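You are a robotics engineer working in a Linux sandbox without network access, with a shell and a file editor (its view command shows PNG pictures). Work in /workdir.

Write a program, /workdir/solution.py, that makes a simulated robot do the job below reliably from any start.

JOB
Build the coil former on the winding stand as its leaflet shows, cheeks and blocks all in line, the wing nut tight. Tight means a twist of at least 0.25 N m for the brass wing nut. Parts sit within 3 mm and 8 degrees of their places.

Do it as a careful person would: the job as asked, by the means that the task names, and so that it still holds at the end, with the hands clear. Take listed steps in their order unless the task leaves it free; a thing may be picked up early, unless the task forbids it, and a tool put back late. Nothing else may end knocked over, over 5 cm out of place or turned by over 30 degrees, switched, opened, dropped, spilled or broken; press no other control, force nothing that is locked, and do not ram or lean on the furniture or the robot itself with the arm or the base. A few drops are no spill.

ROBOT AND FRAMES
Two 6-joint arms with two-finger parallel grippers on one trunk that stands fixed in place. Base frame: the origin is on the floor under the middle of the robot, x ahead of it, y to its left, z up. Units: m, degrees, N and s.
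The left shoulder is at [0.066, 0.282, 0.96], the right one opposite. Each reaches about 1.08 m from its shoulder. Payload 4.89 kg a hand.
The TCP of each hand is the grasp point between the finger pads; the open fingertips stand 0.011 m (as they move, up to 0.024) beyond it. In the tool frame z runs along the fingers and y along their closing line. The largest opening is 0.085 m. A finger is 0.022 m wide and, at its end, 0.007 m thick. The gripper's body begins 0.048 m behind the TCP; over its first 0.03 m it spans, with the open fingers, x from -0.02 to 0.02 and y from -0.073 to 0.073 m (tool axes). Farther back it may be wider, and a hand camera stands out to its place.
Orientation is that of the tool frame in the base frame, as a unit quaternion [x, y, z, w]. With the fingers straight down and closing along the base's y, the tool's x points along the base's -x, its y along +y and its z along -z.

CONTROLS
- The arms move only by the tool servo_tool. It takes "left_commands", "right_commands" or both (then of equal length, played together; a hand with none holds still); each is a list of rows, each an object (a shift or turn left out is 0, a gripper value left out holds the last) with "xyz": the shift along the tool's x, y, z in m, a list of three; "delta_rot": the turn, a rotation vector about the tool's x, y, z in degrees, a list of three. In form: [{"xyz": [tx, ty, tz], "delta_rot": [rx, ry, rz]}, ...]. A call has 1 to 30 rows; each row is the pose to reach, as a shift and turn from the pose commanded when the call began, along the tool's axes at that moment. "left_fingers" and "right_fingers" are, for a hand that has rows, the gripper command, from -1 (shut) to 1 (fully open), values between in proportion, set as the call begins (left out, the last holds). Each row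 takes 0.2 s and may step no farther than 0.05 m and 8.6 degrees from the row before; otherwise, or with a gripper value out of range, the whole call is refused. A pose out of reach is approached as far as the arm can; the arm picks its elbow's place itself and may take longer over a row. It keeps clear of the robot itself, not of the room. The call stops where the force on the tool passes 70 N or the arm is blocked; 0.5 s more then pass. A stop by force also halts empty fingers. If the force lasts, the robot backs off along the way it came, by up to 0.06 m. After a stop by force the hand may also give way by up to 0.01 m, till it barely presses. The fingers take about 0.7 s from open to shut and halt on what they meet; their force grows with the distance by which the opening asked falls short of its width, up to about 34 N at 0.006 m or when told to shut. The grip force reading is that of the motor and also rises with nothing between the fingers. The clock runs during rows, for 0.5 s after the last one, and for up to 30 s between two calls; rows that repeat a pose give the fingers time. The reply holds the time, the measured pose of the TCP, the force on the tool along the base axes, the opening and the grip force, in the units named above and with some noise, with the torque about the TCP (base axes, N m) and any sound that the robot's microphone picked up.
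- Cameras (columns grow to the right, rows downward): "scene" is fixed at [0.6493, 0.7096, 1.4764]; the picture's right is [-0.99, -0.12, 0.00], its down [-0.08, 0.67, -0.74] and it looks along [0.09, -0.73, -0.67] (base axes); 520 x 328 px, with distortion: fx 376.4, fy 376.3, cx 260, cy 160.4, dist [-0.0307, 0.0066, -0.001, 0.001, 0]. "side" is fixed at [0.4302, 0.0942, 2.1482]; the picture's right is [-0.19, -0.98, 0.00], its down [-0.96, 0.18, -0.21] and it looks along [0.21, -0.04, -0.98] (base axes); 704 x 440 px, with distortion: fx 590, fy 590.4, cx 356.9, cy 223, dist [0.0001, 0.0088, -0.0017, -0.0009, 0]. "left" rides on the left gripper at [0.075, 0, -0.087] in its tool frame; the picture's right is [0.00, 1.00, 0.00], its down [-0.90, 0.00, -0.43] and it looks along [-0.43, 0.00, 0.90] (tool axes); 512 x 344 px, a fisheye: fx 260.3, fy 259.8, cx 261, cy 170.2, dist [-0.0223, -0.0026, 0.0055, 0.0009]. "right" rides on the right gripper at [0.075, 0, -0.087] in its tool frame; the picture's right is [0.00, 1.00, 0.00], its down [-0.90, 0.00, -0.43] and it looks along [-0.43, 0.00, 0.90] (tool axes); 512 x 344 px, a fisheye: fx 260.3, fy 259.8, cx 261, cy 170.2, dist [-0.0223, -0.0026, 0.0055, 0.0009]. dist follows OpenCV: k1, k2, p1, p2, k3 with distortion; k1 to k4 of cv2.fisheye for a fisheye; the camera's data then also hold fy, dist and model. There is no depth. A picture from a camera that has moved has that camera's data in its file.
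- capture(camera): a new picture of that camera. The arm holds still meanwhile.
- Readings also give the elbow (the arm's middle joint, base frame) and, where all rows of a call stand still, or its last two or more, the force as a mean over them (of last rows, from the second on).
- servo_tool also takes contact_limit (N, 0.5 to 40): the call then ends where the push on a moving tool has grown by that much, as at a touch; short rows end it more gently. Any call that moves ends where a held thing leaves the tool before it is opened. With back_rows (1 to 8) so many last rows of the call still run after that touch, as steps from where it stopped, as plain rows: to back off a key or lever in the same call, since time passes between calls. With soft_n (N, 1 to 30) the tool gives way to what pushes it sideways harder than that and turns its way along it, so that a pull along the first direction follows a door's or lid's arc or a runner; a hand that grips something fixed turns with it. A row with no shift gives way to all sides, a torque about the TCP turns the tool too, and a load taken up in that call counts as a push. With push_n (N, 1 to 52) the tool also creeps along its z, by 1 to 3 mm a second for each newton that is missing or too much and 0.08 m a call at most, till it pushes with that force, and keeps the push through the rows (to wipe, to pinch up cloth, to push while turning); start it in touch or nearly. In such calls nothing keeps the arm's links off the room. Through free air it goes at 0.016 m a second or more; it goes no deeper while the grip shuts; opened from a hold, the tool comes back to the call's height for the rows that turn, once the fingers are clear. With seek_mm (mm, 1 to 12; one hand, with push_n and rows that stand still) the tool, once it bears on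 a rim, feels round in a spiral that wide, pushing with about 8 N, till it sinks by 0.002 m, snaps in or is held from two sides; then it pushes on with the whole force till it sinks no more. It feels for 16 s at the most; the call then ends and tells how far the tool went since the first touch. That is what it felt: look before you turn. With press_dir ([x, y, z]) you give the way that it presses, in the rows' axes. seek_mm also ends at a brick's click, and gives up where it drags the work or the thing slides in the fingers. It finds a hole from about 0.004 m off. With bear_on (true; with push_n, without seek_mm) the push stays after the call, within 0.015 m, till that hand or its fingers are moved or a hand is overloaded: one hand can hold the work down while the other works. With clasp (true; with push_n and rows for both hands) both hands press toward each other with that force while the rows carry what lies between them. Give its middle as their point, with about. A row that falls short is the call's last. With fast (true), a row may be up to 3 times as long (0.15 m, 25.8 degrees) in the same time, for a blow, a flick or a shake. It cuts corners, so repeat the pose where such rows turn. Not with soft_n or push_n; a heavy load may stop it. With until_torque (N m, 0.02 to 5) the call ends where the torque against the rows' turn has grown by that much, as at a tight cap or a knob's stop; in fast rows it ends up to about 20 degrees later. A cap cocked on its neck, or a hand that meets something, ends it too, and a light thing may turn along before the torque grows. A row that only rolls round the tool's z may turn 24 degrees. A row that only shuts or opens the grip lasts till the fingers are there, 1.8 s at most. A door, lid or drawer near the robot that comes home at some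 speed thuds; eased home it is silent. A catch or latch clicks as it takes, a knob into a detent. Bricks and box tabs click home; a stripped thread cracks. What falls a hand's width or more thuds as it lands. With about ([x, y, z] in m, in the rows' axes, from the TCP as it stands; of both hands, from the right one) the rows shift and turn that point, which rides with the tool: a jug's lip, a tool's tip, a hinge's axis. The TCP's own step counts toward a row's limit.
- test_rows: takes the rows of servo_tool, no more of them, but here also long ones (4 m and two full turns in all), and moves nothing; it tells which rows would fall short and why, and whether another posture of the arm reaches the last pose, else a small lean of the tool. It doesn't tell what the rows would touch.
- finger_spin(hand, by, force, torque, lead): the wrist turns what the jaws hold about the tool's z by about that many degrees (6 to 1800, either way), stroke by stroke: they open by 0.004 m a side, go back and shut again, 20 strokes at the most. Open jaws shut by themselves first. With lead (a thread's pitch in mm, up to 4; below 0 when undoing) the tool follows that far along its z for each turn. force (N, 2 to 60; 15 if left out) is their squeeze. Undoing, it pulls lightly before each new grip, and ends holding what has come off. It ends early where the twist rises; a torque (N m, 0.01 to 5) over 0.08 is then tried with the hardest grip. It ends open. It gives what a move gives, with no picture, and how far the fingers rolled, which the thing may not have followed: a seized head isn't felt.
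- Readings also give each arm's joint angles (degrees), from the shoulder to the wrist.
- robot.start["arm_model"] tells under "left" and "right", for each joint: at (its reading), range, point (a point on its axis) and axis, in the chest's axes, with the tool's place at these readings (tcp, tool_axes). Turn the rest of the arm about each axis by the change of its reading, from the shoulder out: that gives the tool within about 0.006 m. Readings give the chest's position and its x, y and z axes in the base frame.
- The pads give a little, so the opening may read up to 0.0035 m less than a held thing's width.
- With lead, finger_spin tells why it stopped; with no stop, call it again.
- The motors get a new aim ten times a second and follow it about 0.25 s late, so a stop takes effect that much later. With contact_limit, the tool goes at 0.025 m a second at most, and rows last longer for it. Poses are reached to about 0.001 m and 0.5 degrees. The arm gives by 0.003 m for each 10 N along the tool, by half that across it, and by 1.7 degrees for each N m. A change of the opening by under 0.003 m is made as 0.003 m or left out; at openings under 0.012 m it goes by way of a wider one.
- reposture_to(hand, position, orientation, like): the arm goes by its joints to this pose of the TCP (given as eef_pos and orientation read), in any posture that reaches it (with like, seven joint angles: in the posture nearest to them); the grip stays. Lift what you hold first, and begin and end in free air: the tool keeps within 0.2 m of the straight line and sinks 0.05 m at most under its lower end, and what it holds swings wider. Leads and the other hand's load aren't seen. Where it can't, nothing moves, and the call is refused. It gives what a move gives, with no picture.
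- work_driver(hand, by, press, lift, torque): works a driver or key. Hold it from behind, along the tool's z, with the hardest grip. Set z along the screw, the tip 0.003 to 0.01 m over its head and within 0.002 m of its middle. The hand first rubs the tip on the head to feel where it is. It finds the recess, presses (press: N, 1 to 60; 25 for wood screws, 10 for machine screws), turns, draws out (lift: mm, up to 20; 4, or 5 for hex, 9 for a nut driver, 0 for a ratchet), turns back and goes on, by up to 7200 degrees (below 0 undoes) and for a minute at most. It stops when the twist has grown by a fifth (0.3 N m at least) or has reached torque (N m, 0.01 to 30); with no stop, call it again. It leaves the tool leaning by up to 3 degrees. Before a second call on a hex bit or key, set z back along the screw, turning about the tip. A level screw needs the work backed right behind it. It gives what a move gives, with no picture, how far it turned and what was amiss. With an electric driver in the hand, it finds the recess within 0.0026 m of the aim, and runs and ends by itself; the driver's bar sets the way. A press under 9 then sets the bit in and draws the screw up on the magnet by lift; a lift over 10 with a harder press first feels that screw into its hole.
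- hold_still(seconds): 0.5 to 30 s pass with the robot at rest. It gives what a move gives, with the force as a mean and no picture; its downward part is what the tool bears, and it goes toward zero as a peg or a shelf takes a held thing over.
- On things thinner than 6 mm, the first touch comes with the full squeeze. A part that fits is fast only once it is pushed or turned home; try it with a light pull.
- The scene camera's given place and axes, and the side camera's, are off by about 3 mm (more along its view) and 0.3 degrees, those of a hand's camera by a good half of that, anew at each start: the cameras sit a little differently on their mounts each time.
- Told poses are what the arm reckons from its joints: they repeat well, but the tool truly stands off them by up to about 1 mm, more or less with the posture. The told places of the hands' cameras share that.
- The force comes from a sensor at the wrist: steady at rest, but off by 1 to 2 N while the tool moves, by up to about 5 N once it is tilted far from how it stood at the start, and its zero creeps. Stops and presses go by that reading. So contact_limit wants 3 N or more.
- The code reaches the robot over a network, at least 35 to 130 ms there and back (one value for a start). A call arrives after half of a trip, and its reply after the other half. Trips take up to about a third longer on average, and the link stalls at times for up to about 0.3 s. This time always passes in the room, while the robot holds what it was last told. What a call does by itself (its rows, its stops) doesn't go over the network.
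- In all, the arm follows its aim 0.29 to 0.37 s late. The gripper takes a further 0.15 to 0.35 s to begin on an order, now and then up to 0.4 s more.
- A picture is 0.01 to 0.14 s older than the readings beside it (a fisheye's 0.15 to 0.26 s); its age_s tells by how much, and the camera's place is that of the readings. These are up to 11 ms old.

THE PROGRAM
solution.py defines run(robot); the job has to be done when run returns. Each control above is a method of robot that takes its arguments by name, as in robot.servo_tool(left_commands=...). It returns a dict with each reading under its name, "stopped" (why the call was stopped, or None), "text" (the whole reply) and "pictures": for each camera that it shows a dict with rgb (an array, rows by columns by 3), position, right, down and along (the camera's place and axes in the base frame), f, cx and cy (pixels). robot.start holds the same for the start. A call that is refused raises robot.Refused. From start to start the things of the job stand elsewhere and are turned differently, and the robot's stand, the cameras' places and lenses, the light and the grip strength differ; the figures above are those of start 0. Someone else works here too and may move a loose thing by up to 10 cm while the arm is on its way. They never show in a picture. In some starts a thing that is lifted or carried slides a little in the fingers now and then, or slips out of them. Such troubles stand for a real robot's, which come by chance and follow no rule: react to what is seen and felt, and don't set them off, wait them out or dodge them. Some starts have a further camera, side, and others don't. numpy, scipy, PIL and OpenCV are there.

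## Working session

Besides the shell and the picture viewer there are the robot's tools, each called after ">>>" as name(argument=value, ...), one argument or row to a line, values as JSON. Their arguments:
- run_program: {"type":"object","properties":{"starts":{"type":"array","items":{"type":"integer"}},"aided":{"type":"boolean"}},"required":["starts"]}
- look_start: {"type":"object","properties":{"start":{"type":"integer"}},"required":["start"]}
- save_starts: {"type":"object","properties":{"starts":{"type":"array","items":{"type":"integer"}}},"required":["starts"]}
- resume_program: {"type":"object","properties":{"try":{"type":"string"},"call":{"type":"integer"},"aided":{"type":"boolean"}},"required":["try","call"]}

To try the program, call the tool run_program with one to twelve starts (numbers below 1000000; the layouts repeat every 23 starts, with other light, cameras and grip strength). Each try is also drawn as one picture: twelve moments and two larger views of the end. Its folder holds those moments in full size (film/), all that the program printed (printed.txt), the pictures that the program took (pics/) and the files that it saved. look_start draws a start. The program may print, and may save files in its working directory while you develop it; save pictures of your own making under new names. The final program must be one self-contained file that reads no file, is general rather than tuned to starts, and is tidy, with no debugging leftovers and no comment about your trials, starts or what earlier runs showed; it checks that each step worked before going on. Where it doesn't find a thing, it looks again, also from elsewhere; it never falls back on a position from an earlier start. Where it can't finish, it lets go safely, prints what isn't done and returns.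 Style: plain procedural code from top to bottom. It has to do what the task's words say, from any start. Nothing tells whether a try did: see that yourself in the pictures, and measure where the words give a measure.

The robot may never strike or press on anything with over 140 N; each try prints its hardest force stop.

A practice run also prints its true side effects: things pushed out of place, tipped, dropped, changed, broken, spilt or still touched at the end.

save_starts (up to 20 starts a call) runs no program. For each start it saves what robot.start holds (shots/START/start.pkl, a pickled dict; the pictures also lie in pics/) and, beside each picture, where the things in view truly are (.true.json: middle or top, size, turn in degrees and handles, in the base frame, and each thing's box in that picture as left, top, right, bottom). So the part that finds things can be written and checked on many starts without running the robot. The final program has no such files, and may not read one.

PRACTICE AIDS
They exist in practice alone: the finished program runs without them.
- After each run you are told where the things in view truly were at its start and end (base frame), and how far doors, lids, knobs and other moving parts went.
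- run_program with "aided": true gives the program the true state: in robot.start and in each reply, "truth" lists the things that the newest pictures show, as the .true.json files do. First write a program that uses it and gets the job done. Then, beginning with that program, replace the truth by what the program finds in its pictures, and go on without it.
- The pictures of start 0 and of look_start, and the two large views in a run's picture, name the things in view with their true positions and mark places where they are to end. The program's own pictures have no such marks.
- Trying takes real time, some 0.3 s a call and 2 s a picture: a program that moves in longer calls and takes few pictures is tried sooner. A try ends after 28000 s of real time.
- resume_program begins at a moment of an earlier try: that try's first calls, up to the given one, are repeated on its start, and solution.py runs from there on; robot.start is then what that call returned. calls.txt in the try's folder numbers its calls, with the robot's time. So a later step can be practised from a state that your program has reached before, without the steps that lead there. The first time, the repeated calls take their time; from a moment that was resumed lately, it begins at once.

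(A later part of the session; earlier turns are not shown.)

View /workdir/v/a.png

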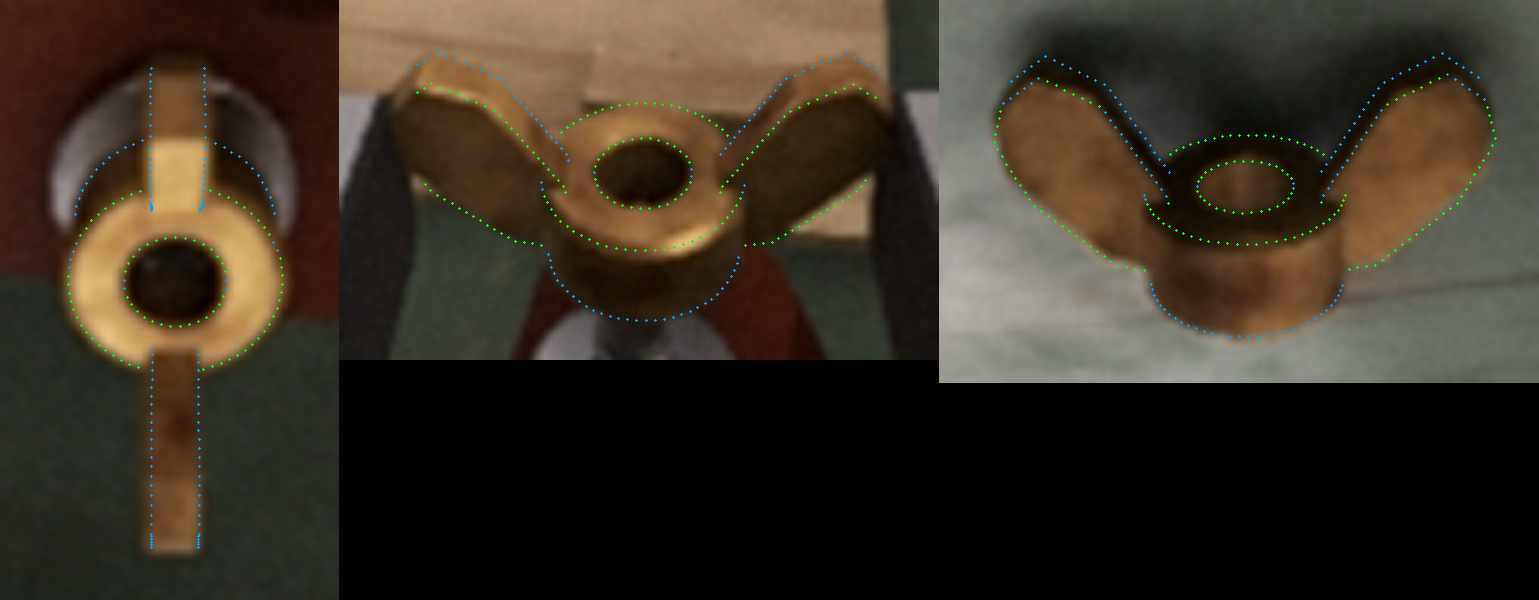

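```bash
cd /workdir && wc -l src/*.py && cat src/1_shapes.py src/2_vision.py
```

```text
  197 src/1_shapes.py
  226 src/2_vision.py
  232 src/3_arms.py
  122 src/4_search.py
  137 src/5_plan.py
  171 src/6_job.py
  105 src/7_nut.py
   43 src/8_run.py
 1233 total
"""Build the coil former: thread cheeks, blocks and collar onto the arbor, then tighten the wing nut.

Poses are 4 x 4 matrices in the base frame. A thing's origin is the middle of its underside and
its x runs along its length. Lengths are in metres and angles in degrees.
"""
import functools
import itertools

import cv2
import numpy as np
from numpy.linalg import inv, norm
from scipy import ndimage
from scipy.spatial import ConvexHull
from scipy.spatial.transform import Rotation

UP = np.array([0.0, 0.0, 1.0])
LEVEL = np.array([1.0, 1.0, 0.0])
BENCH = 0.73                # height of the bench top
BOARD = 0.007               # thickness of the parts board
RIBS = 0.018                # height of the board's ribs
PLATE = 0.0495              # height of the stand's plate, where the stack begins
SHOULDER = 0.107            # height at which the square arbor ends and the stud begins
STUD = 0.130                # height of the stud's end
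LEAD_IN = 0.002             # the nut sinks this far onto the stud before its thread takes
PITCH = 0.0015
BOSS = 0.023                # diameter of the nut's boss
SPAN = 0.054                # width of the nut across its wings
WING_TIP = 0.0195           # height at which the nut is widest
NUT = 'wing nut'
STACK = ['first large cheek', 'large block', 'second large cheek', 'medium block',
         'medium cheek', 'small block', 'small cheek', 'collar']


# ---------------------------------------------------------------- geometry

def shift(offset):
    pose = np.eye(4)
    pose[:3, 3] = offset
    return pose


def turn(x=0.0, y=0.0, z=0.0):
    """The pose that turns by this rotation vector."""
    pose = np.eye(4)
    pose[:3, :3] = cv2.Rodrigues(np.radians([x, y, z], dtype=float))[0]
    return pose


def turn_of(pose):
    return Rotation.from_matrix(pose[:3, :3]).as_rotvec(degrees=True)


def about(point, motion):
    """The same motion, made about a point."""
    return shift(point) @ motion @ shift(-np.asarray(point))


def apply(pose, points):
    return np.asarray(points, float) @ pose[:3, :3].T + pose[:3, 3]


def is_near(one, two, distance, angle):
    return norm((one - two)[:3, 3]) < distance and norm(turn_of(inv(one) @ two)) < angle


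def unit(vectors):
    return vectors / (norm(vectors, axis=-1, keepdims=True) + 1e-12)


def heading(vector):
    return np.degrees(np.arctan2(vector[1], vector[0]))


def tilt_of(pose):
    return np.degrees(np.arccos(np.clip(pose[2, 2], -1, 1)))


def wrap(angle, period=360):
    return (angle + period / 2) % period - period / 2


def rectangle(length, width):
    return np.array([[1, 1], [-1, 1], [-1, -1], [1, -1]]) * [length / 2, width / 2]


def oval(length, width):
    angle = (np.arange(32) + 0.5) * np.pi / 16
    return np.c_[np.cos(angle) * width + np.sign(np.cos(angle)) * (length - width), np.sin(angle) * width] / 2


def prism(ring, low, high):
    """A convex solid, given by its two rims."""
    return np.array([np.c_[ring, np.full(len(ring), level)] for level in (low, high)])


def along_ring(ring, spacing):
    """Evenly spaced points round a closed polygon, and its direction at each."""
    sides = np.roll(ring, -1, axis=0) - ring
    ends = np.r_[0, np.cumsum(norm(sides, axis=1))]
    count = max(8, round(ends[-1] / spacing))
    way = (np.arange(count) + 0.5) * ends[-1] / count
    side = np.searchsorted(ends, way) - 1
    return ring[side] + unit(sides[side]) * (way - ends[side])[:, None], unit(sides[side])


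# ---------------------------------------------------------------- what the things look like

def make_shape(colour, solids, holes=(), period=180, rests=(np.eye(4),), painted=None):
    """A thing's solids, the ways it can rest, and sample points on all its rims.

    The first `painted` solids have the colour. A turn by `period` leaves the thing the same.
    """
    size = np.ptp(np.vstack([solid.reshape(-1, 3) for solid in solids]), axis=0)
    rims = []
    for number, solid in enumerate(list(solids) + list(holes)):
        rise = solid[1, 0] - solid[0, 0]
        hole = number >= len(solids)
        for ring, to_other in [(solid[1], -rise), (solid[0], rise)]:
            for point, tangent in zip(*along_ring(ring, max(0.001, size.max() / 60))):
                outward = unit(np.cross(tangent, rise)) * (-1 if hole else 1)
                rims.append((point, tangent, outward, to_other, number, hole))
    shape = dict(zip(('point', 'tangent', 'outward', 'to_other', 'solid', 'hole'), map(np.array, zip(*rims))))
    return dict(shape, colour=colour, solids=solids, holes=holes, period=period, rests=rests, size=size,
                painted=painted or len(solids), faces=[faces_of(solid) for solid in solids])


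def faces_of(solid):
    return np.unique(ConvexHull(solid.reshape(-1, 3)).equations.round(7), axis=0)


def former_part(colour, length, width, height, levels):
    return make_shape(colour, [prism(oval(length, width), 0, height)],
                      [prism(rectangle(0.0126, 0.0126), 0, height)], rests=[shift(UP * z) for z in levels])


def wing_nut():
    outline = np.array([[9, 2.2], [14.4, 3.2], [23, 11.5], [26.5, 19.5],
                        [25, 24.3], [20.8, 27.3], [14.6, 23.6], [8.2, 12.2]]) / 1000
    wing = apply(turn(x=90), prism(outline, -0.0024, 0.0024))
    middle = shift(UP * -0.014)
    on_side = shift(UP * 0.0115) @ turn(x=90) @ middle
    on_tips = shift(UP * 0.0092) @ turn(x=118) @ middle
    return make_shape('brass', [prism(oval(0.022, 0.022), 0, 0.0122), wing, apply(turn(z=180), wing)],
                      [prism(oval(0.0105, 0.0105), 0, 0.0122)], period=360, rests=[on_side, on_tips, np.eye(4)])


LEAFLET_FACE = turn(x=60)
SHAPES = {
    'first large cheek': former_part('red', 0.1203, 0.0574, 0.005, (RIBS, 0)),
    'second large cheek': former_part('red', 0.1203, 0.0574, 0.005, (RIBS, 0)),
    'medium cheek': former_part('red', 0.1004, 0.0484, 0.005, (RIBS, 0)),
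    'small cheek': former_part('red', 0.0804, 0.0394, 0.005, (RIBS, 0)),
    'large block': former_part('wood', 0.1029, 0.0436, 0.013, (0,)),
    'medium block': former_part('wood', 0.0849, 0.0347, 0.013, (0,)),
    'small block': former_part('wood', 0.0670, 0.0257, 0.013, (0,)),
    'collar': make_shape('grey', [prism(oval(0.0275, 0.0275), 0, 0.010)],
                         [prism(oval(0.0116, 0.0116), 0, 0.010)], period=1),
    NUT: wing_nut(),
    'stand': make_shape('blue', [prism(rectangle(0.126, 0.087), 0, 0.008),
                                 prism(rectangle(0.089, 0.039), PLATE - 0.005, PLATE),
                                 prism(rectangle(0.012, 0.012), PLATE, SHOULDER - 0.003),
                                 prism(oval(0.0088, 0.0088), SHOULDER, STUD)], painted=1),
    'leaflet': make_shape('grey', [apply(LEAFLET_FACE, prism(rectangle(0.42, 0.305) + [0, 0.1525], -1e-4, 0))]),
    'board': make_shape('warm', [prism(rectangle(0.28, 0.2), 0, BOARD)]),
    'spool': make_shape('grey', [prism(oval(0.072, 0.072), 0.063, 0.066)], period=1),
    'blue carton': make_shape('blue', [prism(rectangle(0.044, 0.044), 0, 0.017)], period=90),
    'red carton': make_shape('red', [prism(rectangle(0.038, 0.038), 0, 0.020)], period=90),
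}
MARGINS = {'leaflet': 0.02, 'spool': 0.01, 'blue carton': 0.004, 'red carton': 0.004}
CAMERA = shift([0.075, 0, -0.087]) @ turn(y=-25.4)


def tip_depth(gap):
    """How far the fingertips stand beyond the TCP: the fingers swing on links."""
    return np.sqrt(0.0575 ** 2 - (gap / 2 - 0.0056) ** 2) - 0.033


def jaw_solids(gap):
    """Pads, finger links and palm in the tool frame."""
    y, z = gap / 2, tip_depth(gap)
    profiles = [(0.022, [(y, z), (y + 0.0075, z), (y + 0.0075, z - 0.038), (y, z - 0.038)]),
                (0.015, [(y + 0.007, z - 0.003), (y + 0.013, z - 0.008), (y + 0.018, z - 0.04), (y + 0.007, z - 0.04)]),
                (0.027, [(y, z - 0.036), (y + 0.018, z - 0.036), (y + 0.036, z - 0.044), (y + 0.03, z - 0.058)]),
                (0.039, [(y + 0.002, z - 0.04), (y + 0.015, z - 0.042), (0.02, -0.08), (0.007, -0.075)]),
                (0.027, [(y + 0.02, z - 0.048), (y + 0.036, z - 0.044), (0.075, -0.07), (0.06, -0.095)]),
                (0.040, [(0, -0.05), (0.025, -0.05), (0.04, -0.095), (0, -0.095)])]
    half = [prism(np.array(ring), -width / 2, width / 2)[..., [2, 0, 1]] for width, ring in profiles]
    return half + [solid * [1, -1, 1] for solid in half]


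def wrist_solids():
    """The gripper's housing, its plug box, the hand camera and the wrist in the tool frame."""
    return [prism(oval(0.08, 0.08), -0.19, -0.085), prism(oval(0.1, 0.1), -0.3, -0.19),
            prism(rectangle(0.022, 0.044) - [0.047, 0], -0.13, -0.083),
            apply(CAMERA, prism(rectangle(0.03, 0.03), -0.028, 0))]


# ---------------------------------------------------------------- pictures

def project(view, points):
    """The pixels at which points show."""
    x, y, z = np.moveaxis(apply(inv(view['pose']), points), -1, 0)
    k = np.r_[view.get('dist', []), np.zeros(5)]
    if view.get('model') == 'fisheye':
        radius = np.hypot(x, y) + 1e-12
        angle = np.arctan2(radius, z)
        scale = angle * np.polyval([k[3], k[2], k[1], k[0], 1], angle ** 2) / radius
        u, v = x * scale, y * scale
    else:
        x, y = x / np.maximum(z, 0.01), y / np.maximum(z, 0.01)
        square = np.minimum(x * x + y * y, 2)
        scale = np.polyval([k[4], k[1], k[0], 1], square)
        u = x * scale + 2 * k[2] * x * y + k[3] * (square + 2 * x * x)
        v = y * scale + 2 * k[3] * x * y + k[2] * (square + 2 * y * y)
    return np.stack([view['f'] * u + view['cx'], view.get('fy', view['f']) * v + view['cy']], axis=-1)


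def sample(image, pixels, outside=0):
    pixels = pixels.astype(np.float32)
    return cv2.remap(image, pixels[..., 0], pixels[..., 1], cv2.INTER_LINEAR, borderValue=outside)


def filled(size, outlines):
    """A mask of the convex hulls of these sets of pixels."""
    mask = np.zeros(size, np.uint8)
    for outline in outlines:
        corners = np.round(np.clip(outline, -5000, 5000).reshape(-1, 2) * 16).astype(np.int32)
        cv2.fillConvexPoly(mask, cv2.convexHull(corners), 1, shift=4)
    return mask > 0


def best_first(scored):
    return sorted(scored, key=lambda item: -item[0])


def ramp(value, low, high):
    return np.clip((value - low) / (high - low), 0, 1)


def colour_maps(rgb, clear):
    """How well each pixel fits each material. The green bench serves as the reference for light and cast."""
    red, green, blue = np.moveaxis(np.log(cv2.GaussianBlur(rgb, (0, 0), 0.8) + 6), -1, 0)
    tones = np.stack([red - green, green - blue, (red + green + blue) / 3])
    greenness = cv2.blur(np.minimum(green - red + 0.04, green - blue - 0.04), (11, 11))
    bench = clear & (greenness > np.percentile(greenness[clear], 96) - 0.035)
    redder, yellower, brighter = tones - np.median(tones[:, bench], axis=1)[:, None, None]
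    warmer = redder + yellower
    return {'red': ramp(redder, 0.35, 0.55) * ramp(redder - yellower, 0.15, 0.35),
            'wood': ramp(warmer + 0.4 * np.maximum(brighter, 0), 0.15, 0.4) * ramp(yellower, -0.08, 0.02)
            * ramp(redder - yellower, 0.4, 0.25),
            'brass': ramp(warmer + 0.3 * np.maximum(brighter, 0), 0.12, 0.4) * ramp(redder - yellower, 0.4, 0.2),
            'warm': ramp(warmer + 0.3 * np.maximum(brighter, 0), 0.12, 0.3) * ramp(yellower, -0.14, -0.06),
            'grey': ramp(redder - yellower, 0.1, 0.2) * ramp(abs(warmer + 0.04), 0.28, 0.14),
            'blue': ramp(-warmer, 0.25, 0.5)}


def make_view(picture, blockers=(), correction=np.eye(4)):
    """A picture with its camera's pose, the pixels that no blocker covers, and its colour maps."""
    told = shift(picture['position'])
    told[:3, :3] = Rotation.from_matrix(np.array([picture[key] for key in ('right', 'down', 'along')]).T).as_matrix()
    view = dict(picture, pose=told @ correction, rgb=np.asarray(picture['rgb'], np.float32))
    covered = filled(view['rgb'].shape[:2], [project(view, solid) for solid in blockers])
    if view.get('model') == 'fisheye':
        rows, columns = np.indices(covered.shape)
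        covered |= np.hypot(columns - view['cx'], rows - view['cy']) > view['f']
    view['clear'] = ndimage.binary_erosion(~covered, iterations=3)
    view['colours'] = colour_maps(view['rgb'], view['clear'])
    return view


def template(shape, pose, sight, level, cell):
    """What a thing covers of a level plane, seen along `sight`, as a filter: its colour inside, none around."""
    half = int((norm(shape['size'][:2]) / 2 + 0.015) / cell) + 4

    def cover(solids):
        points = [apply(pose, solid) for solid in solids]
        return filled((2 * half + 1,) * 2,
                      [(p - sight * (p[..., 2:] - level) / sight[2])[..., :2] / cell + half for p in points])

    body = cover(shape['solids'][:shape['painted']])
    hole = cover([hole[1] for hole in shape['holes'] if pose[2, 2] > 0.9])
    inside = body & ~hole
    around = ndimage.binary_dilation(body, iterations=3) & ~cover(shape['solids']) | ndimage.binary_erosion(hole)
    return (inside / max(inside.sum(), 1) - around / max(around.sum(), 1)).astype(np.float32)


def sightings(view, shape, centre, radius, count):
    """The best few places within a radius where a thing's colour has its outline, as (match, pose)."""
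    cell = max(np.clip(shape['size'][1] / 18, 0.0015, 0.008), radius / 200)
    level = min(0.01, shape['size'][2] / 2) + shape['solids'][0][..., 2].min()
    steps = np.arange(-radius - shape['size'][0], radius + shape['size'][0], cell)
    x, y = np.meshgrid(centre[0] + steps, centre[1] + steps)
    colour = np.where(view['clear'], view['colours'][shape['colour']], 0.3).astype(np.float32)
    sight = np.array([centre[0], centre[1], BENCH]) - view['pose'][:3, 3]
    found = []
    for rest in shape['rests']:
        height = level + (rest[2, 3] if rest[2, 2] > 0.9 else 0)
        plan = sample(colour, project(view, np.stack([x, y, np.full_like(x, BENCH + height)], axis=-1)), 0.3)
        poses = [turn(z=yaw) @ rest for yaw in range(0, shape['period'], 10)]
        matches = np.array([cv2.filter2D(plan, -1, template(shape, pose, sight, height, cell)) for pose in poses])
        best = matches.max(axis=0) * (np.hypot(x - centre[0], y - centre[1]) < radius)
        for _ in range(count):
            at = np.unravel_index(best.argmax(), best.shape)
            found.append((best[at], shift([x[at], y[at], BENCH]) @ poses[matches[:, at[0], at[1]].argmax()]))
            best[np.hypot(x - x[at], y - y[at]) < shape['size'][0] / 2 + 0.01] = 0
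    return [sighting for sighting in found if sighting[0] > 0.25]


def hidden(points, eye, faces, margin):
    """Which points a convex solid hides from the eye."""
    near = points @ faces[:, :3].T + faces[:, 3] - margin
    far = faces[:, :3] @ eye + faces[:, 3] - margin
    crossing = near / np.where(abs(near - far) > 1e-12, near - far, 1e-12)
    enters = np.where(near > 0, np.where(far > 0, 2, crossing), 0).max(axis=1)
    leaves = np.where((near <= 0) & (far > 0), crossing, 1).min(axis=1)
    return enters < leaves


def find_edges(view, shape, pose, reach):
    """For each rim point in sight: the point, the edge found within `reach` pixels of it,
    the direction across that edge, how much the point counts, and how distinct the edge is."""
    eye = apply(inv(pose), view['pose'][:3, 3])
    sight = unit(eye - shape['point'])
    end_shows = (sight * shape['to_other']).sum(axis=1) < 0
    side_shows = (sight * shape['outward']).sum(axis=1) > 0
    shows = end_shows | side_shows & ~shape['hole']
    for number, faces in enumerate(shape['faces']):
        shows &= (shape['solid'] == number) | ~hidden(shape['point'] + sight * 0.002, eye, faces, 0.0005)
    points = apply(pose, shape['point'][shows])
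    pixels = project(view, points)
    along = unit(project(view, points + shape['tangent'][shows] @ pose[:3, :3].T * 1e-4) - pixels)
    across = along[:, ::-1] * [1, -1]
    depth = abs(((project(view, points + shape['to_other'][shows] @ pose[:3, :3].T) - pixels) * across).sum(axis=1))
    counts = np.where(end_shows[shows], 1.0, 0.3) * np.where(side_shows[shows] & (depth > 0.5) & (depth < 3.5), 0.2, 1)
    counts *= sample(view['clear'].astype(np.float32), pixels[None])[0] > 0.99

    steps = np.arange(-reach - 1.5, reach + 1.6, 0.5)
    line = pixels[:, None] + across[:, None] * steps[:, None]
    profile = np.mean([sample(view['rgb'], line + along[:, None] * side) for side in (-1.5, -0.5, 0.5, 1.5)], axis=0)
    slope = 2 * norm(ndimage.gaussian_filter1d(profile, 1.2, axis=1, order=1, mode='nearest'), axis=2)
    before, middle, after = slope[:, :-2], slope[:, 1:-1], slope[:, 2:]
    peaks = middle * ((middle >= before) & (middle > after) & (abs(steps[1:-1]) <= reach))
    at = np.arange(len(points)), (peaks * np.exp(-(steps[1:-1] / reach) ** 2)).argmax(axis=1)
    fine = (before[at] - after[at]) / np.minimum(before[at] - 2 * middle[at] + after[at], -1e-6)
    offset = steps[at[1] + 1] + np.clip(fine, -1, 1) / 4
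    distinct = ramp(peaks[at] / (profile.mean(axis=(1, 2)) + 30), 0.02, 0.08)
    return points, pixels + across * offset[:, None], across, counts, distinct


def fit(views, shape, pose, spread, axes=np.eye(3), lens_spread=(1e-7,) * 6, reaches=(6, 4, 3, 2, 1.5)):
    """Move a thing till its rims lie on the pictures' edges.

    `spread` tells how far it may be off along and about `axes`; `lens_spread` tells the same of the
    camera on its mount. Returns the share of the rims that was seen, the pose, and the camera's correction.
    """
    stiffness = np.r_[spread, lens_spread] ** -2.0
    pivot = apply(pose, UP * min(shape['size'][2] / 2, 0.02))
    change = np.zeros(12)

    def current():
        motion = shift(axes @ change[:3]) @ about(pivot, turn(*axes @ change[3:6]))
        correction = shift(change[6:9]) @ turn(*change[9:])
        return motion @ pose, correction, [dict(view, pose=view['pose'] @ correction) for view in views]

    for reach in reaches:
        found_at, _, cameras = current()
        edges = [find_edges(view, shape, found_at, reach) for view in cameras]
        for _ in range(3):
            moved, _, cameras = current()
            normal, pull, seen, expected = np.diag(stiffness), stiffness * change, 0.0, 1.0
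            for view, (points, pixels, across, counts, distinct) in zip(cameras, edges):
                points = apply(moved @ inv(found_at), points)
                misses = ((project(view, points + np.eye(4)[:, None, 1:] * 1e-5) - pixels) * across).sum(axis=2)
                miss, slope = misses[0], (misses[1:] - misses[0]).T / 1e-5
                lens, eye = view['pose'][:3, :3], view['pose'][:3, 3]
                rows = np.c_[slope @ axes, np.radians(np.cross(points - pivot, slope)) @ axes,
                             -slope @ lens, -np.radians(np.cross(points - eye, slope)) @ lens]
                weight = counts * distinct / (1 + (2.5 * miss / reach) ** 2) ** 2
                normal = normal + rows.T @ (rows * weight[:, None])
                pull = pull + rows.T @ (weight * miss)
                seen += (counts * distinct * ramp(abs(miss), 1.3, 0.6)).sum()
                expected += counts.sum()
            change -= np.linalg.solve(normal, pull)
    return seen / expected, *current()[:2]


RESTING = (0.02, 0.02, 0.0003, 0.3, 0.3, 20)
LOOSE = (0.02, 0.02, 0.01, 12, 12, 20)


def recognise(view, shape, centre, radius, count=1):
    """Places where a thing may rest near a centre, best first, as (score, pose)."""
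    found = sightings(view, shape, centre, radius, count)
    if radius > 0.15:
        places = [pose[:3, 3] for _, pose in best_first(found)]
        places = [p for i, p in enumerate(places) if all(norm((p - q)[:2]) > 0.025 for q in places[:i])]
        found = [item for place in places[:count] for item in sightings(view, shape, place, 0.03, 1)]
    results = []
    for match, pose in found:
        seen, pose, _ = fit([view], shape, pose, RESTING)
        results.append((seen * ramp(match, 0.1, 0.7), pose))
    return best_first(results)


def find_leaflet(views, stand):
    """The leaflet is a white sheet that leans back and faces the stand, with bench round its foot."""
    inside = [(x, y, 0) for x in (-0.2, -0.1, 0, 0.1, 0.2) for y in (0.01, 0.05, 0.1, 0.28)]
    below = [(x, -0.012, 0) for x in (-0.18, -0.09, 0, 0.09, 0.18)]
    beside = [(x, y, 0) for x in (-0.228, 0.228) for y in (0.01, 0.04, 0.07, 0.1)]
    probes = apply(LEAFLET_FACE, inside + below + beside)
    weights = np.r_[np.full(len(inside), 0.06), np.full(len(below + beside), -0.1)]
    places = np.array(list(itertools.product(np.arange(-0.3, 0.3, 0.02), np.arange(0.08, 0.36, 0.012), [0])))
    found = []
    for yaw in range(0, 360, 4):
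        facing = shift(stand[:3, 3]) @ turn(z=yaw)
        points = apply(facing, places[:, None] + probes)
        match = sum(sample((view['colours']['grey'] - 0.5) * view['clear'], project(view, points)) @ weights
                    for view in views)
        found.append((match.max(), facing @ shift(places[match.argmax()])))
    fits = [fit(views, SHAPES['leaflet'], pose, RESTING, reaches=(8, 6, 4, 3))[:2] for _, pose in best_first(found)[:20]]
    return best_first(fits)[0]
```

```bash
cd /workdir && cat src/3_arms.py src/4_search.py
```

```text
# ---------------------------------------------------------------- the arms and the room round them

SIDES = {'left': 1, 'right': -1}
DOWN = turn(y=180)          # fingers down, hand camera on the robot's side
WIDEST = 0.085


def arm_base(hand):
    return np.array([0.06, 0.42 * SIDES[hand], 0.96])


def other(hand):
    return 'left' if hand == 'right' else 'right'


def posture(hand, tool):
    """For a pose of the tool: the reach to spare, the roll of the wrist, and the corners of the arm."""
    wrist = apply(tool, UP * -0.242) - arm_base(hand)
    swing = heading(wrist) + SIDES[hand] * np.degrees(np.arcsin(0.134 / max(norm(wrist[:2]), 0.134)))
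    out, across = turn(z=swing)[:3, :2].T
    link = unit(np.cross(tool[:3, 2], across))
    end = wrist - 0.1 * link
    stretch = np.hypot(end @ out, end[2])
    rise = np.arctan2(end[2], end @ out) + np.arccos(min(1, (stretch ** 2 + 0.425 ** 2 - 0.392 ** 2) / 0.85 / stretch))
    elbow, inward = 0.425 * (out * np.cos(rise) + UP * np.sin(rise)), -0.13 * SIDES[hand] * across
    corners = arm_base(hand) + np.array([inward, elbow + inward, elbow, end - inward, end, wrist])
    return 0.817 - stretch, -heading(-link @ tool[:3, :3]), corners


def pointing(hand, position, direction, roll):
    """The pose whose fingers point this way, with the wrist at this roll."""
    level = unit(np.cross(direction, [-1, 0, 0]))
    tool = shift(position)
    tool[:3, :3] = np.c_[np.cross(level, direction), level, direction]
    return tool @ turn(z=roll - posture(hand, tool)[1])


def outward(hand, point):
    return unit((point - arm_base(hand)) * LEVEL)


def leaning(hand, point, angle):
    """The turn that leans a hand at this point back toward its shoulder."""
    return turn(*np.cross(outward(hand, point), UP) * angle)


def within_reach(hand, tool):
    for _ in range(3):
        tool = shift(outward(hand, tool[:3, 3]) * min(0, posture(hand, tool)[0] - 0.004)) @ tool
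    return tool


def skin(solids, spacing):
    """Points all over the sides of these solids."""
    return np.vstack([along_ring(low + (high - low) * share, spacing)[0] for low, high in solids
                      for share in np.linspace(0, 1, 2 + int(norm(high[0] - low[0]) / spacing))]
                     + [solid.reshape(-1, 3) for solid in solids])


@functools.cache
def hand_skin(gap):
    return np.vstack([skin(jaw_solids(gap), 0.008), skin(wrist_solids(), 0.02)])


def hull_of(points, margin=0.0):
    return faces_of(points) - [0, 0, 0, margin], points.min(axis=0) - margin, points.max(axis=0) + margin


def obstacles(job, without=()):
    """Convex hulls round all known things. They reach down to the bench, so the way up from a free pose is free."""
    hulls = [hull_of(prism(rectangle(0.42, 1.2), 0.6, 0.82).reshape(-1, 3))]
    for name, pose in job['places'].items():
        for solid in SHAPES[name]['solids'] if name not in without else ():
            points = apply(pose, solid.reshape(-1, 3))
            hulls.append(hull_of(np.vstack([points, points * LEVEL]), MARGINS.get(name, 0)))
    return hulls


def clearance(hulls, points, radius=0.0):
    """The room that balls of this radius have, up to 0.04."""
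    room = 0.04
    for faces, low, high in hulls:
        near = points[((points > low - radius - room) & (points < high + radius + room)).all(axis=1)]
        if len(near):
            room = min(room, (near @ faces[:, :3].T + faces[:, 3]).max(axis=1).min() - radius)
    return room


def room_round(hulls, hand, tool, points):
    """The room that the arm, and these points that ride with the tool, have."""
    corners = posture(hand, tool)[2]
    links = np.linspace(corners[:-1], corners[1:], 9).reshape(-1, 3)
    lowest = min(links[:, 2].min() - 0.07, apply(tool, points[points[:, 2] < -0.04])[:, 2].min())
    return min(clearance(hulls, apply(tool, points)), clearance(hulls, links, 0.07), lowest - BENCH)


def strain(hulls, hand, tool, gap):
    """How awkward a pose is; infinite where the arm cannot take it or would touch something."""
    spare, roll, corners = posture(hand, tool)
    if spare < 0.004 or abs(roll) > 170 or norm((corners[-1] - arm_base(hand))[:2]) < 0.3:
        return np.inf
    room = room_round(hulls, hand, tool, hand_skin(round(gap, 3)))
    if room < 0.002:
        return np.inf
    return 3 * ramp(room, 0.012, 0.002) ** 2 + ramp(spare, 0.025, 0.004) + ramp(abs(roll), 140, 170)


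# ---------------------------------------------------------------- moving

def reading(job, hand, name):
    return np.array(job['readings'][f'{hand}_{name}'])


def tool_of(job, hand):
    tool = shift(reading(job, hand, 'eef_pos'))
    tool[:3, :3] = Rotation.from_quat(reading(job, hand, 'orientation')).as_matrix()
    return tool


def gap_of(job, hand):
    return float(reading(job, hand, 'finger_gap'))


def follow(job, hand, poses, gap=None, **options):
    """Go through these poses, a row each. False where the robot stopped on the way."""
    if gap is not None:
        options[f'{hand}_fingers'] = float(np.clip(2 * gap / WIDEST - 1, -1, 1))
    for first in range(0, len(poses), 30):
        steps = inv(tool_of(job, hand)) @ np.array(poses[first:first + 30])
        options[f'{hand}_commands'] = [{'xyz': step[:3, 3].tolist(), 'delta_rot': turn_of(step).tolist()}
                                       for step in steps]
        job['readings'].update(job['robot'].servo_tool(**options))
        if job['readings']['stopped']:
            return False
    return True


def go_straight(job, hand, goal, stride=0.02, **options):
    start = tool_of(job, hand)
    way, angle = (goal - start)[:3, 3], turn_of(inv(start) @ goal)
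    count = 1 + int(max(norm(way) / stride, norm(angle) / 7))
    poses = [shift(way * share) @ start @ turn(*angle * share) for share in np.arange(1, count + 1) / count]
    return follow(job, hand, [within_reach(hand, pose) for pose in poses], **options)


def raise_by(job, hand, height, stride=0.02, **options):
    return go_straight(job, hand, shift(UP * height) @ tool_of(job, hand), stride, **options)


def set_gap(job, hand, gap):
    follow(job, hand, [tool_of(job, hand)] * 3, gap)
    return gap_of(job, hand)


def leg(hand, start, goal):
    """Rows from one pose to another that keep the wrist within its range."""
    rolls = posture(hand, start)[1], posture(hand, goal)[1]
    poses = [start]
    for share in np.linspace(0, 1, 121)[1:]:
        blend = start + (goal - start) * share
        poses.append(pointing(hand, blend[:3, 3], unit(blend[:3, 2]), rolls[0] + (rolls[1] - rolls[0]) * share))
    rows = [start]
    for pose, following in zip(poses[1:], poses[2:]):
        step = inv(rows[-1]) @ following
        if norm(step[:3, 3]) > 0.035 or norm(turn_of(step)) > 7.5:
            rows.append(pose)
    return [within_reach(hand, row) for row in rows[1:] + [goal]]


def route(job, hand, goal, gap):
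    """Rows to a goal: straight where that is free, else over the things or nearer to the robot."""
    start, hulls = tool_of(job, hand), obstacles(job)
    points = hand_skin(round(max(gap or 0, gap_of(job, hand)), 3))
    if job['held']:
        name, held = job['held']
        points = np.vstack([points, apply(held, skin(SHAPES[name]['solids'], 0.008))])
    wanted = min(0.02, *(room_round(hulls, hand, end, points) - 0.002 for end in (start, goal)))
    routes = []
    for back, level in itertools.product((0, 0.12, 0.24), (0, 0.92, 0.98, 1.08)):
        corners = [shift(UP * max(0, level - end[2, 3])) @ end for end in (start, goal)]
        if back:
            corners[1:1] = [shift(outward(hand, corner[:3, 3]) * -back) @ corner for corner in corners]
        rows = []
        for begin, end in itertools.pairwise([start] + corners + [goal]):
            if not np.allclose(begin, end):
                rows += rows[-1:] + leg(hand, begin, end)
        room = min([min(room_round(hulls, hand, row, points), apply(row, points)[:, 2].min() - BENCH)
                    for row in rows], default=wanted)
        if room >= wanted:
            return rows
        routes.append((room, rows))
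    room, rows = max(routes, key=lambda item: item[0])
    if room < min(wanted, 0.002):
        raise RuntimeError(f'the {hand} hand finds no free way')
    return rows


def travel(job, hand, goal, gap=None):
    """Move a hand through free air. The other hand is first taken out of the way."""
    if job['working'] == other(hand):
        park(job, other(hand))
    job['working'] = hand
    if not follow(job, hand, route(job, hand, goal, gap), gap):
        raise RuntimeError(f"the {hand} hand was stopped: {job['readings']['stopped']}")


def park(job, hand):
    """Draw a hand back and up, to where its camera overlooks the bench."""
    place = np.array([0.52, 0.33 * SIDES[hand], 1.17])
    travel(job, hand, shift(place) @ turn(z=-30 * SIDES[hand]) @ turn(y=-30) @ DOWN, WIDEST)
    job['working'] = None


def look(job, camera, blockers=()):
    picture = job['robot'].capture(camera=camera)['pictures'][camera]
    if camera not in SIDES:
        return make_view(picture)
    jaws = [apply(tool_of(job, camera), solid) for solid in jaw_solids(gap_of(job, camera))]
    return make_view(picture, jaws + list(blockers), job['lenses'][camera])


def viewpoint(job, hand, target, distance, yaws):
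    """A free pose from which a hand's camera sees a point, as nearly upright as can be; None if there is none."""
    hulls = obstacles(job)
    for lean, yaw in itertools.product((0, 12, 24, 36), yaws):
        facing = leaning(hand, target, lean) @ turn(z=yaw) @ DOWN
        tool = shift(target - apply(facing @ CAMERA @ turn(y=8), UP * distance)) @ facing
        if strain(hulls, hand, tool, WIDEST) < 0.8:
            return tool
    return None


# ---------------------------------------------------------------- finding things

def yaws_near(yaw):
    return [yaw + change for change in (0, 30, -30, 60, -60, 90, -90, 130, -130)]


def hands_for(point):
    return sorted(SIDES, key=lambda hand: norm(point - arm_base(hand)))


def look_at(job, target, distance, hands=None, yaw=0):
    """A picture of a point from the first hand that can get there; None if none can."""
    for hand in hands or hands_for(target):
        tool = viewpoint(job, hand, target, distance, yaws_near(yaw))
        if tool is not None:
            travel(job, hand, tool, WIDEST)
            return look(job, hand)
    return None


def find_stand(job):
    """Find the stand, and the leaflet behind it, from high above."""
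    for hand in SIDES:
        raise_by(job, hand, 1.17 - tool_of(job, hand)[2, 3], 0.04)
        park(job, hand)
    for roll in (25, -50, 0):
        views = [look(job, camera) for camera in job['robot'].start['pictures']]
        score, stand = best_first(agreed(views, SHAPES['stand'], (0.75, 0), 0.55) + [(0, None)])[0]
        if score > 0.6:
            job['places'].update(stand=stand, leaflet=find_leaflet(views, stand)[1])
            return views
        for hand in SIDES:
            go_straight(job, hand, tool_of(job, hand) @ turn(z=roll * SIDES[hand]))
    raise RuntimeError('the winding stand is nowhere to be seen')


def agreed(views, shape, centre, radius):
    """Places of a thing, best first; what other pictures see at the same place adds to a place's score."""
    places = []
    for score, pose in best_first(item for view in views for item in recognise(view, shape, centre, radius, 3)):
        same = [place for place in places if norm((place[1] - pose)[:2, 3]) < 0.02]
        if not same:
            places.append([score, pose, 0.5])
        else:
            same[0][0] += score * same[0][2]
            same[0][2] /= 2
    return best_first((score, pose) for score, pose, _ in places)


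def measure_stand(job, hand):
    """Look at the bare stand from several sides, mostly with the stud's end between the open fingers.

    That tells where the stand is for this arm, and how the camera sits on its mount.
    """
    stand, hulls = job['places']['stand'], obstacles(job)
    end = apply(stand, UP * STUD)
    tools = [shift(end + UP * 0.012) @ turn(z=heading(stand[:, 0]) + yaw) @ turn(y=tilt) @ DOWN
             for yaw, tilt in itertools.product((0, 90, 180, 270), (-28, 28))]
    tools = sorted(tools, key=lambda tool: -posture(hand, tool)[0])
    tools = [tool for tool in tools if strain(hulls, hand, tool, WIDEST) < 1][:4]
    tools += [viewpoint(job, hand, end, 0.12, yaws_near(yaw)) for yaw in (-90, 90)]
    views = []
    for tool in sorted((tool for tool in tools if tool is not None), key=lambda tool: posture(hand, tool)[1]):
        travel(job, hand, tool, WIDEST)
        views.append(look(job, hand))
    if len(views) >= 3:
        seen, stand, lens = fit(views, SHAPES['stand'], stand, (0.02, 0.02, 0.0002, 0.02, 0.02, 20),
                                lens_spread=(0.001, 0.001, 0.002, 0.15, 0.15, 0.15),
                                reaches=(16, 12, 8, 6, 4, 3, 2, 2, 1.5))
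        if seen > 0.45:
            job['places']['stand'], job['stands'][hand], job['lenses'][hand] = stand, stand, lens


def is_taken(job, name, pose):
    """Whether another thing is known to lie at this place."""
    return name != 'board' and any(norm((pose - place)[:2, 3]) < 0.012 + SHAPES[thing]['size'][1] / 2
                                   for thing, place in job['places'].items() if thing not in (name, 'board', 'leaflet'))


def assign(job, views, names, centre, radius, least):
    """Give each of these things its best place in the pictures that no other thing has."""
    found = [(score, name, pose) for name in names for score, pose in agreed(views, SHAPES[name], centre, radius)]
    for score, name, pose in best_first(found):
        if score > least and name not in job['places'] and not is_taken(job, name, pose):
            job['places'][name] = pose


def survey(job):
    """Find all loose things afresh, from more and more places while a part is missing."""
    stand = job['places']['stand']
    names = [name for name in SHAPES if name not in ['stand', 'leaflet'] + job['mounted']]
    views = []
    for spots in (((0.27, 0), (0, 0), (-0.27, 0)), ((-0.2, 0.14), (-0.2, -0.14), (0.2, -0.14), (0.2, 0.14))):
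        targets = sorted((apply(stand, [x, y, 0]) for x, y in spots), key=lambda target: target[1])
        views += filter(None, [look_at(job, target, 0.4) for target in targets])
        job['places'] = {name: pose for name, pose in job['places'].items() if name not in names}
        assign(job, views, names, stand[:3, 3], 0.58, 0.5)
        if all(name in job['places'] for name in STACK + [NUT]):
            return


def recheck(job, view, name, radius):
    """Find a thing again in a close picture, near its known place."""
    shape = SHAPES[name]
    for score, pose in recognise(view, shape, job['places'][name][:3, 3], radius, 1 if radius < 0.05 else 3):
        if score > 0.55 and not is_taken(job, name, pose):
            job['places'][name] = pose
            return True
    return False


def relocate(job, name):
    """Look for a part that is not where it was: first round that place, then all over the bench."""
    for distance, yaw in ((0.26, 0), (0.2, 70)) if name in job['places'] else ():
        view = look_at(job, job['places'][name][:3, 3] * LEVEL + UP * BENCH, distance, yaw=yaw)
        if view and recheck(job, view, name, 0.14):
            return
    survey(job)
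    if name not in job['places']:
        raise RuntimeError(f'the {name} is nowhere to be seen')
```

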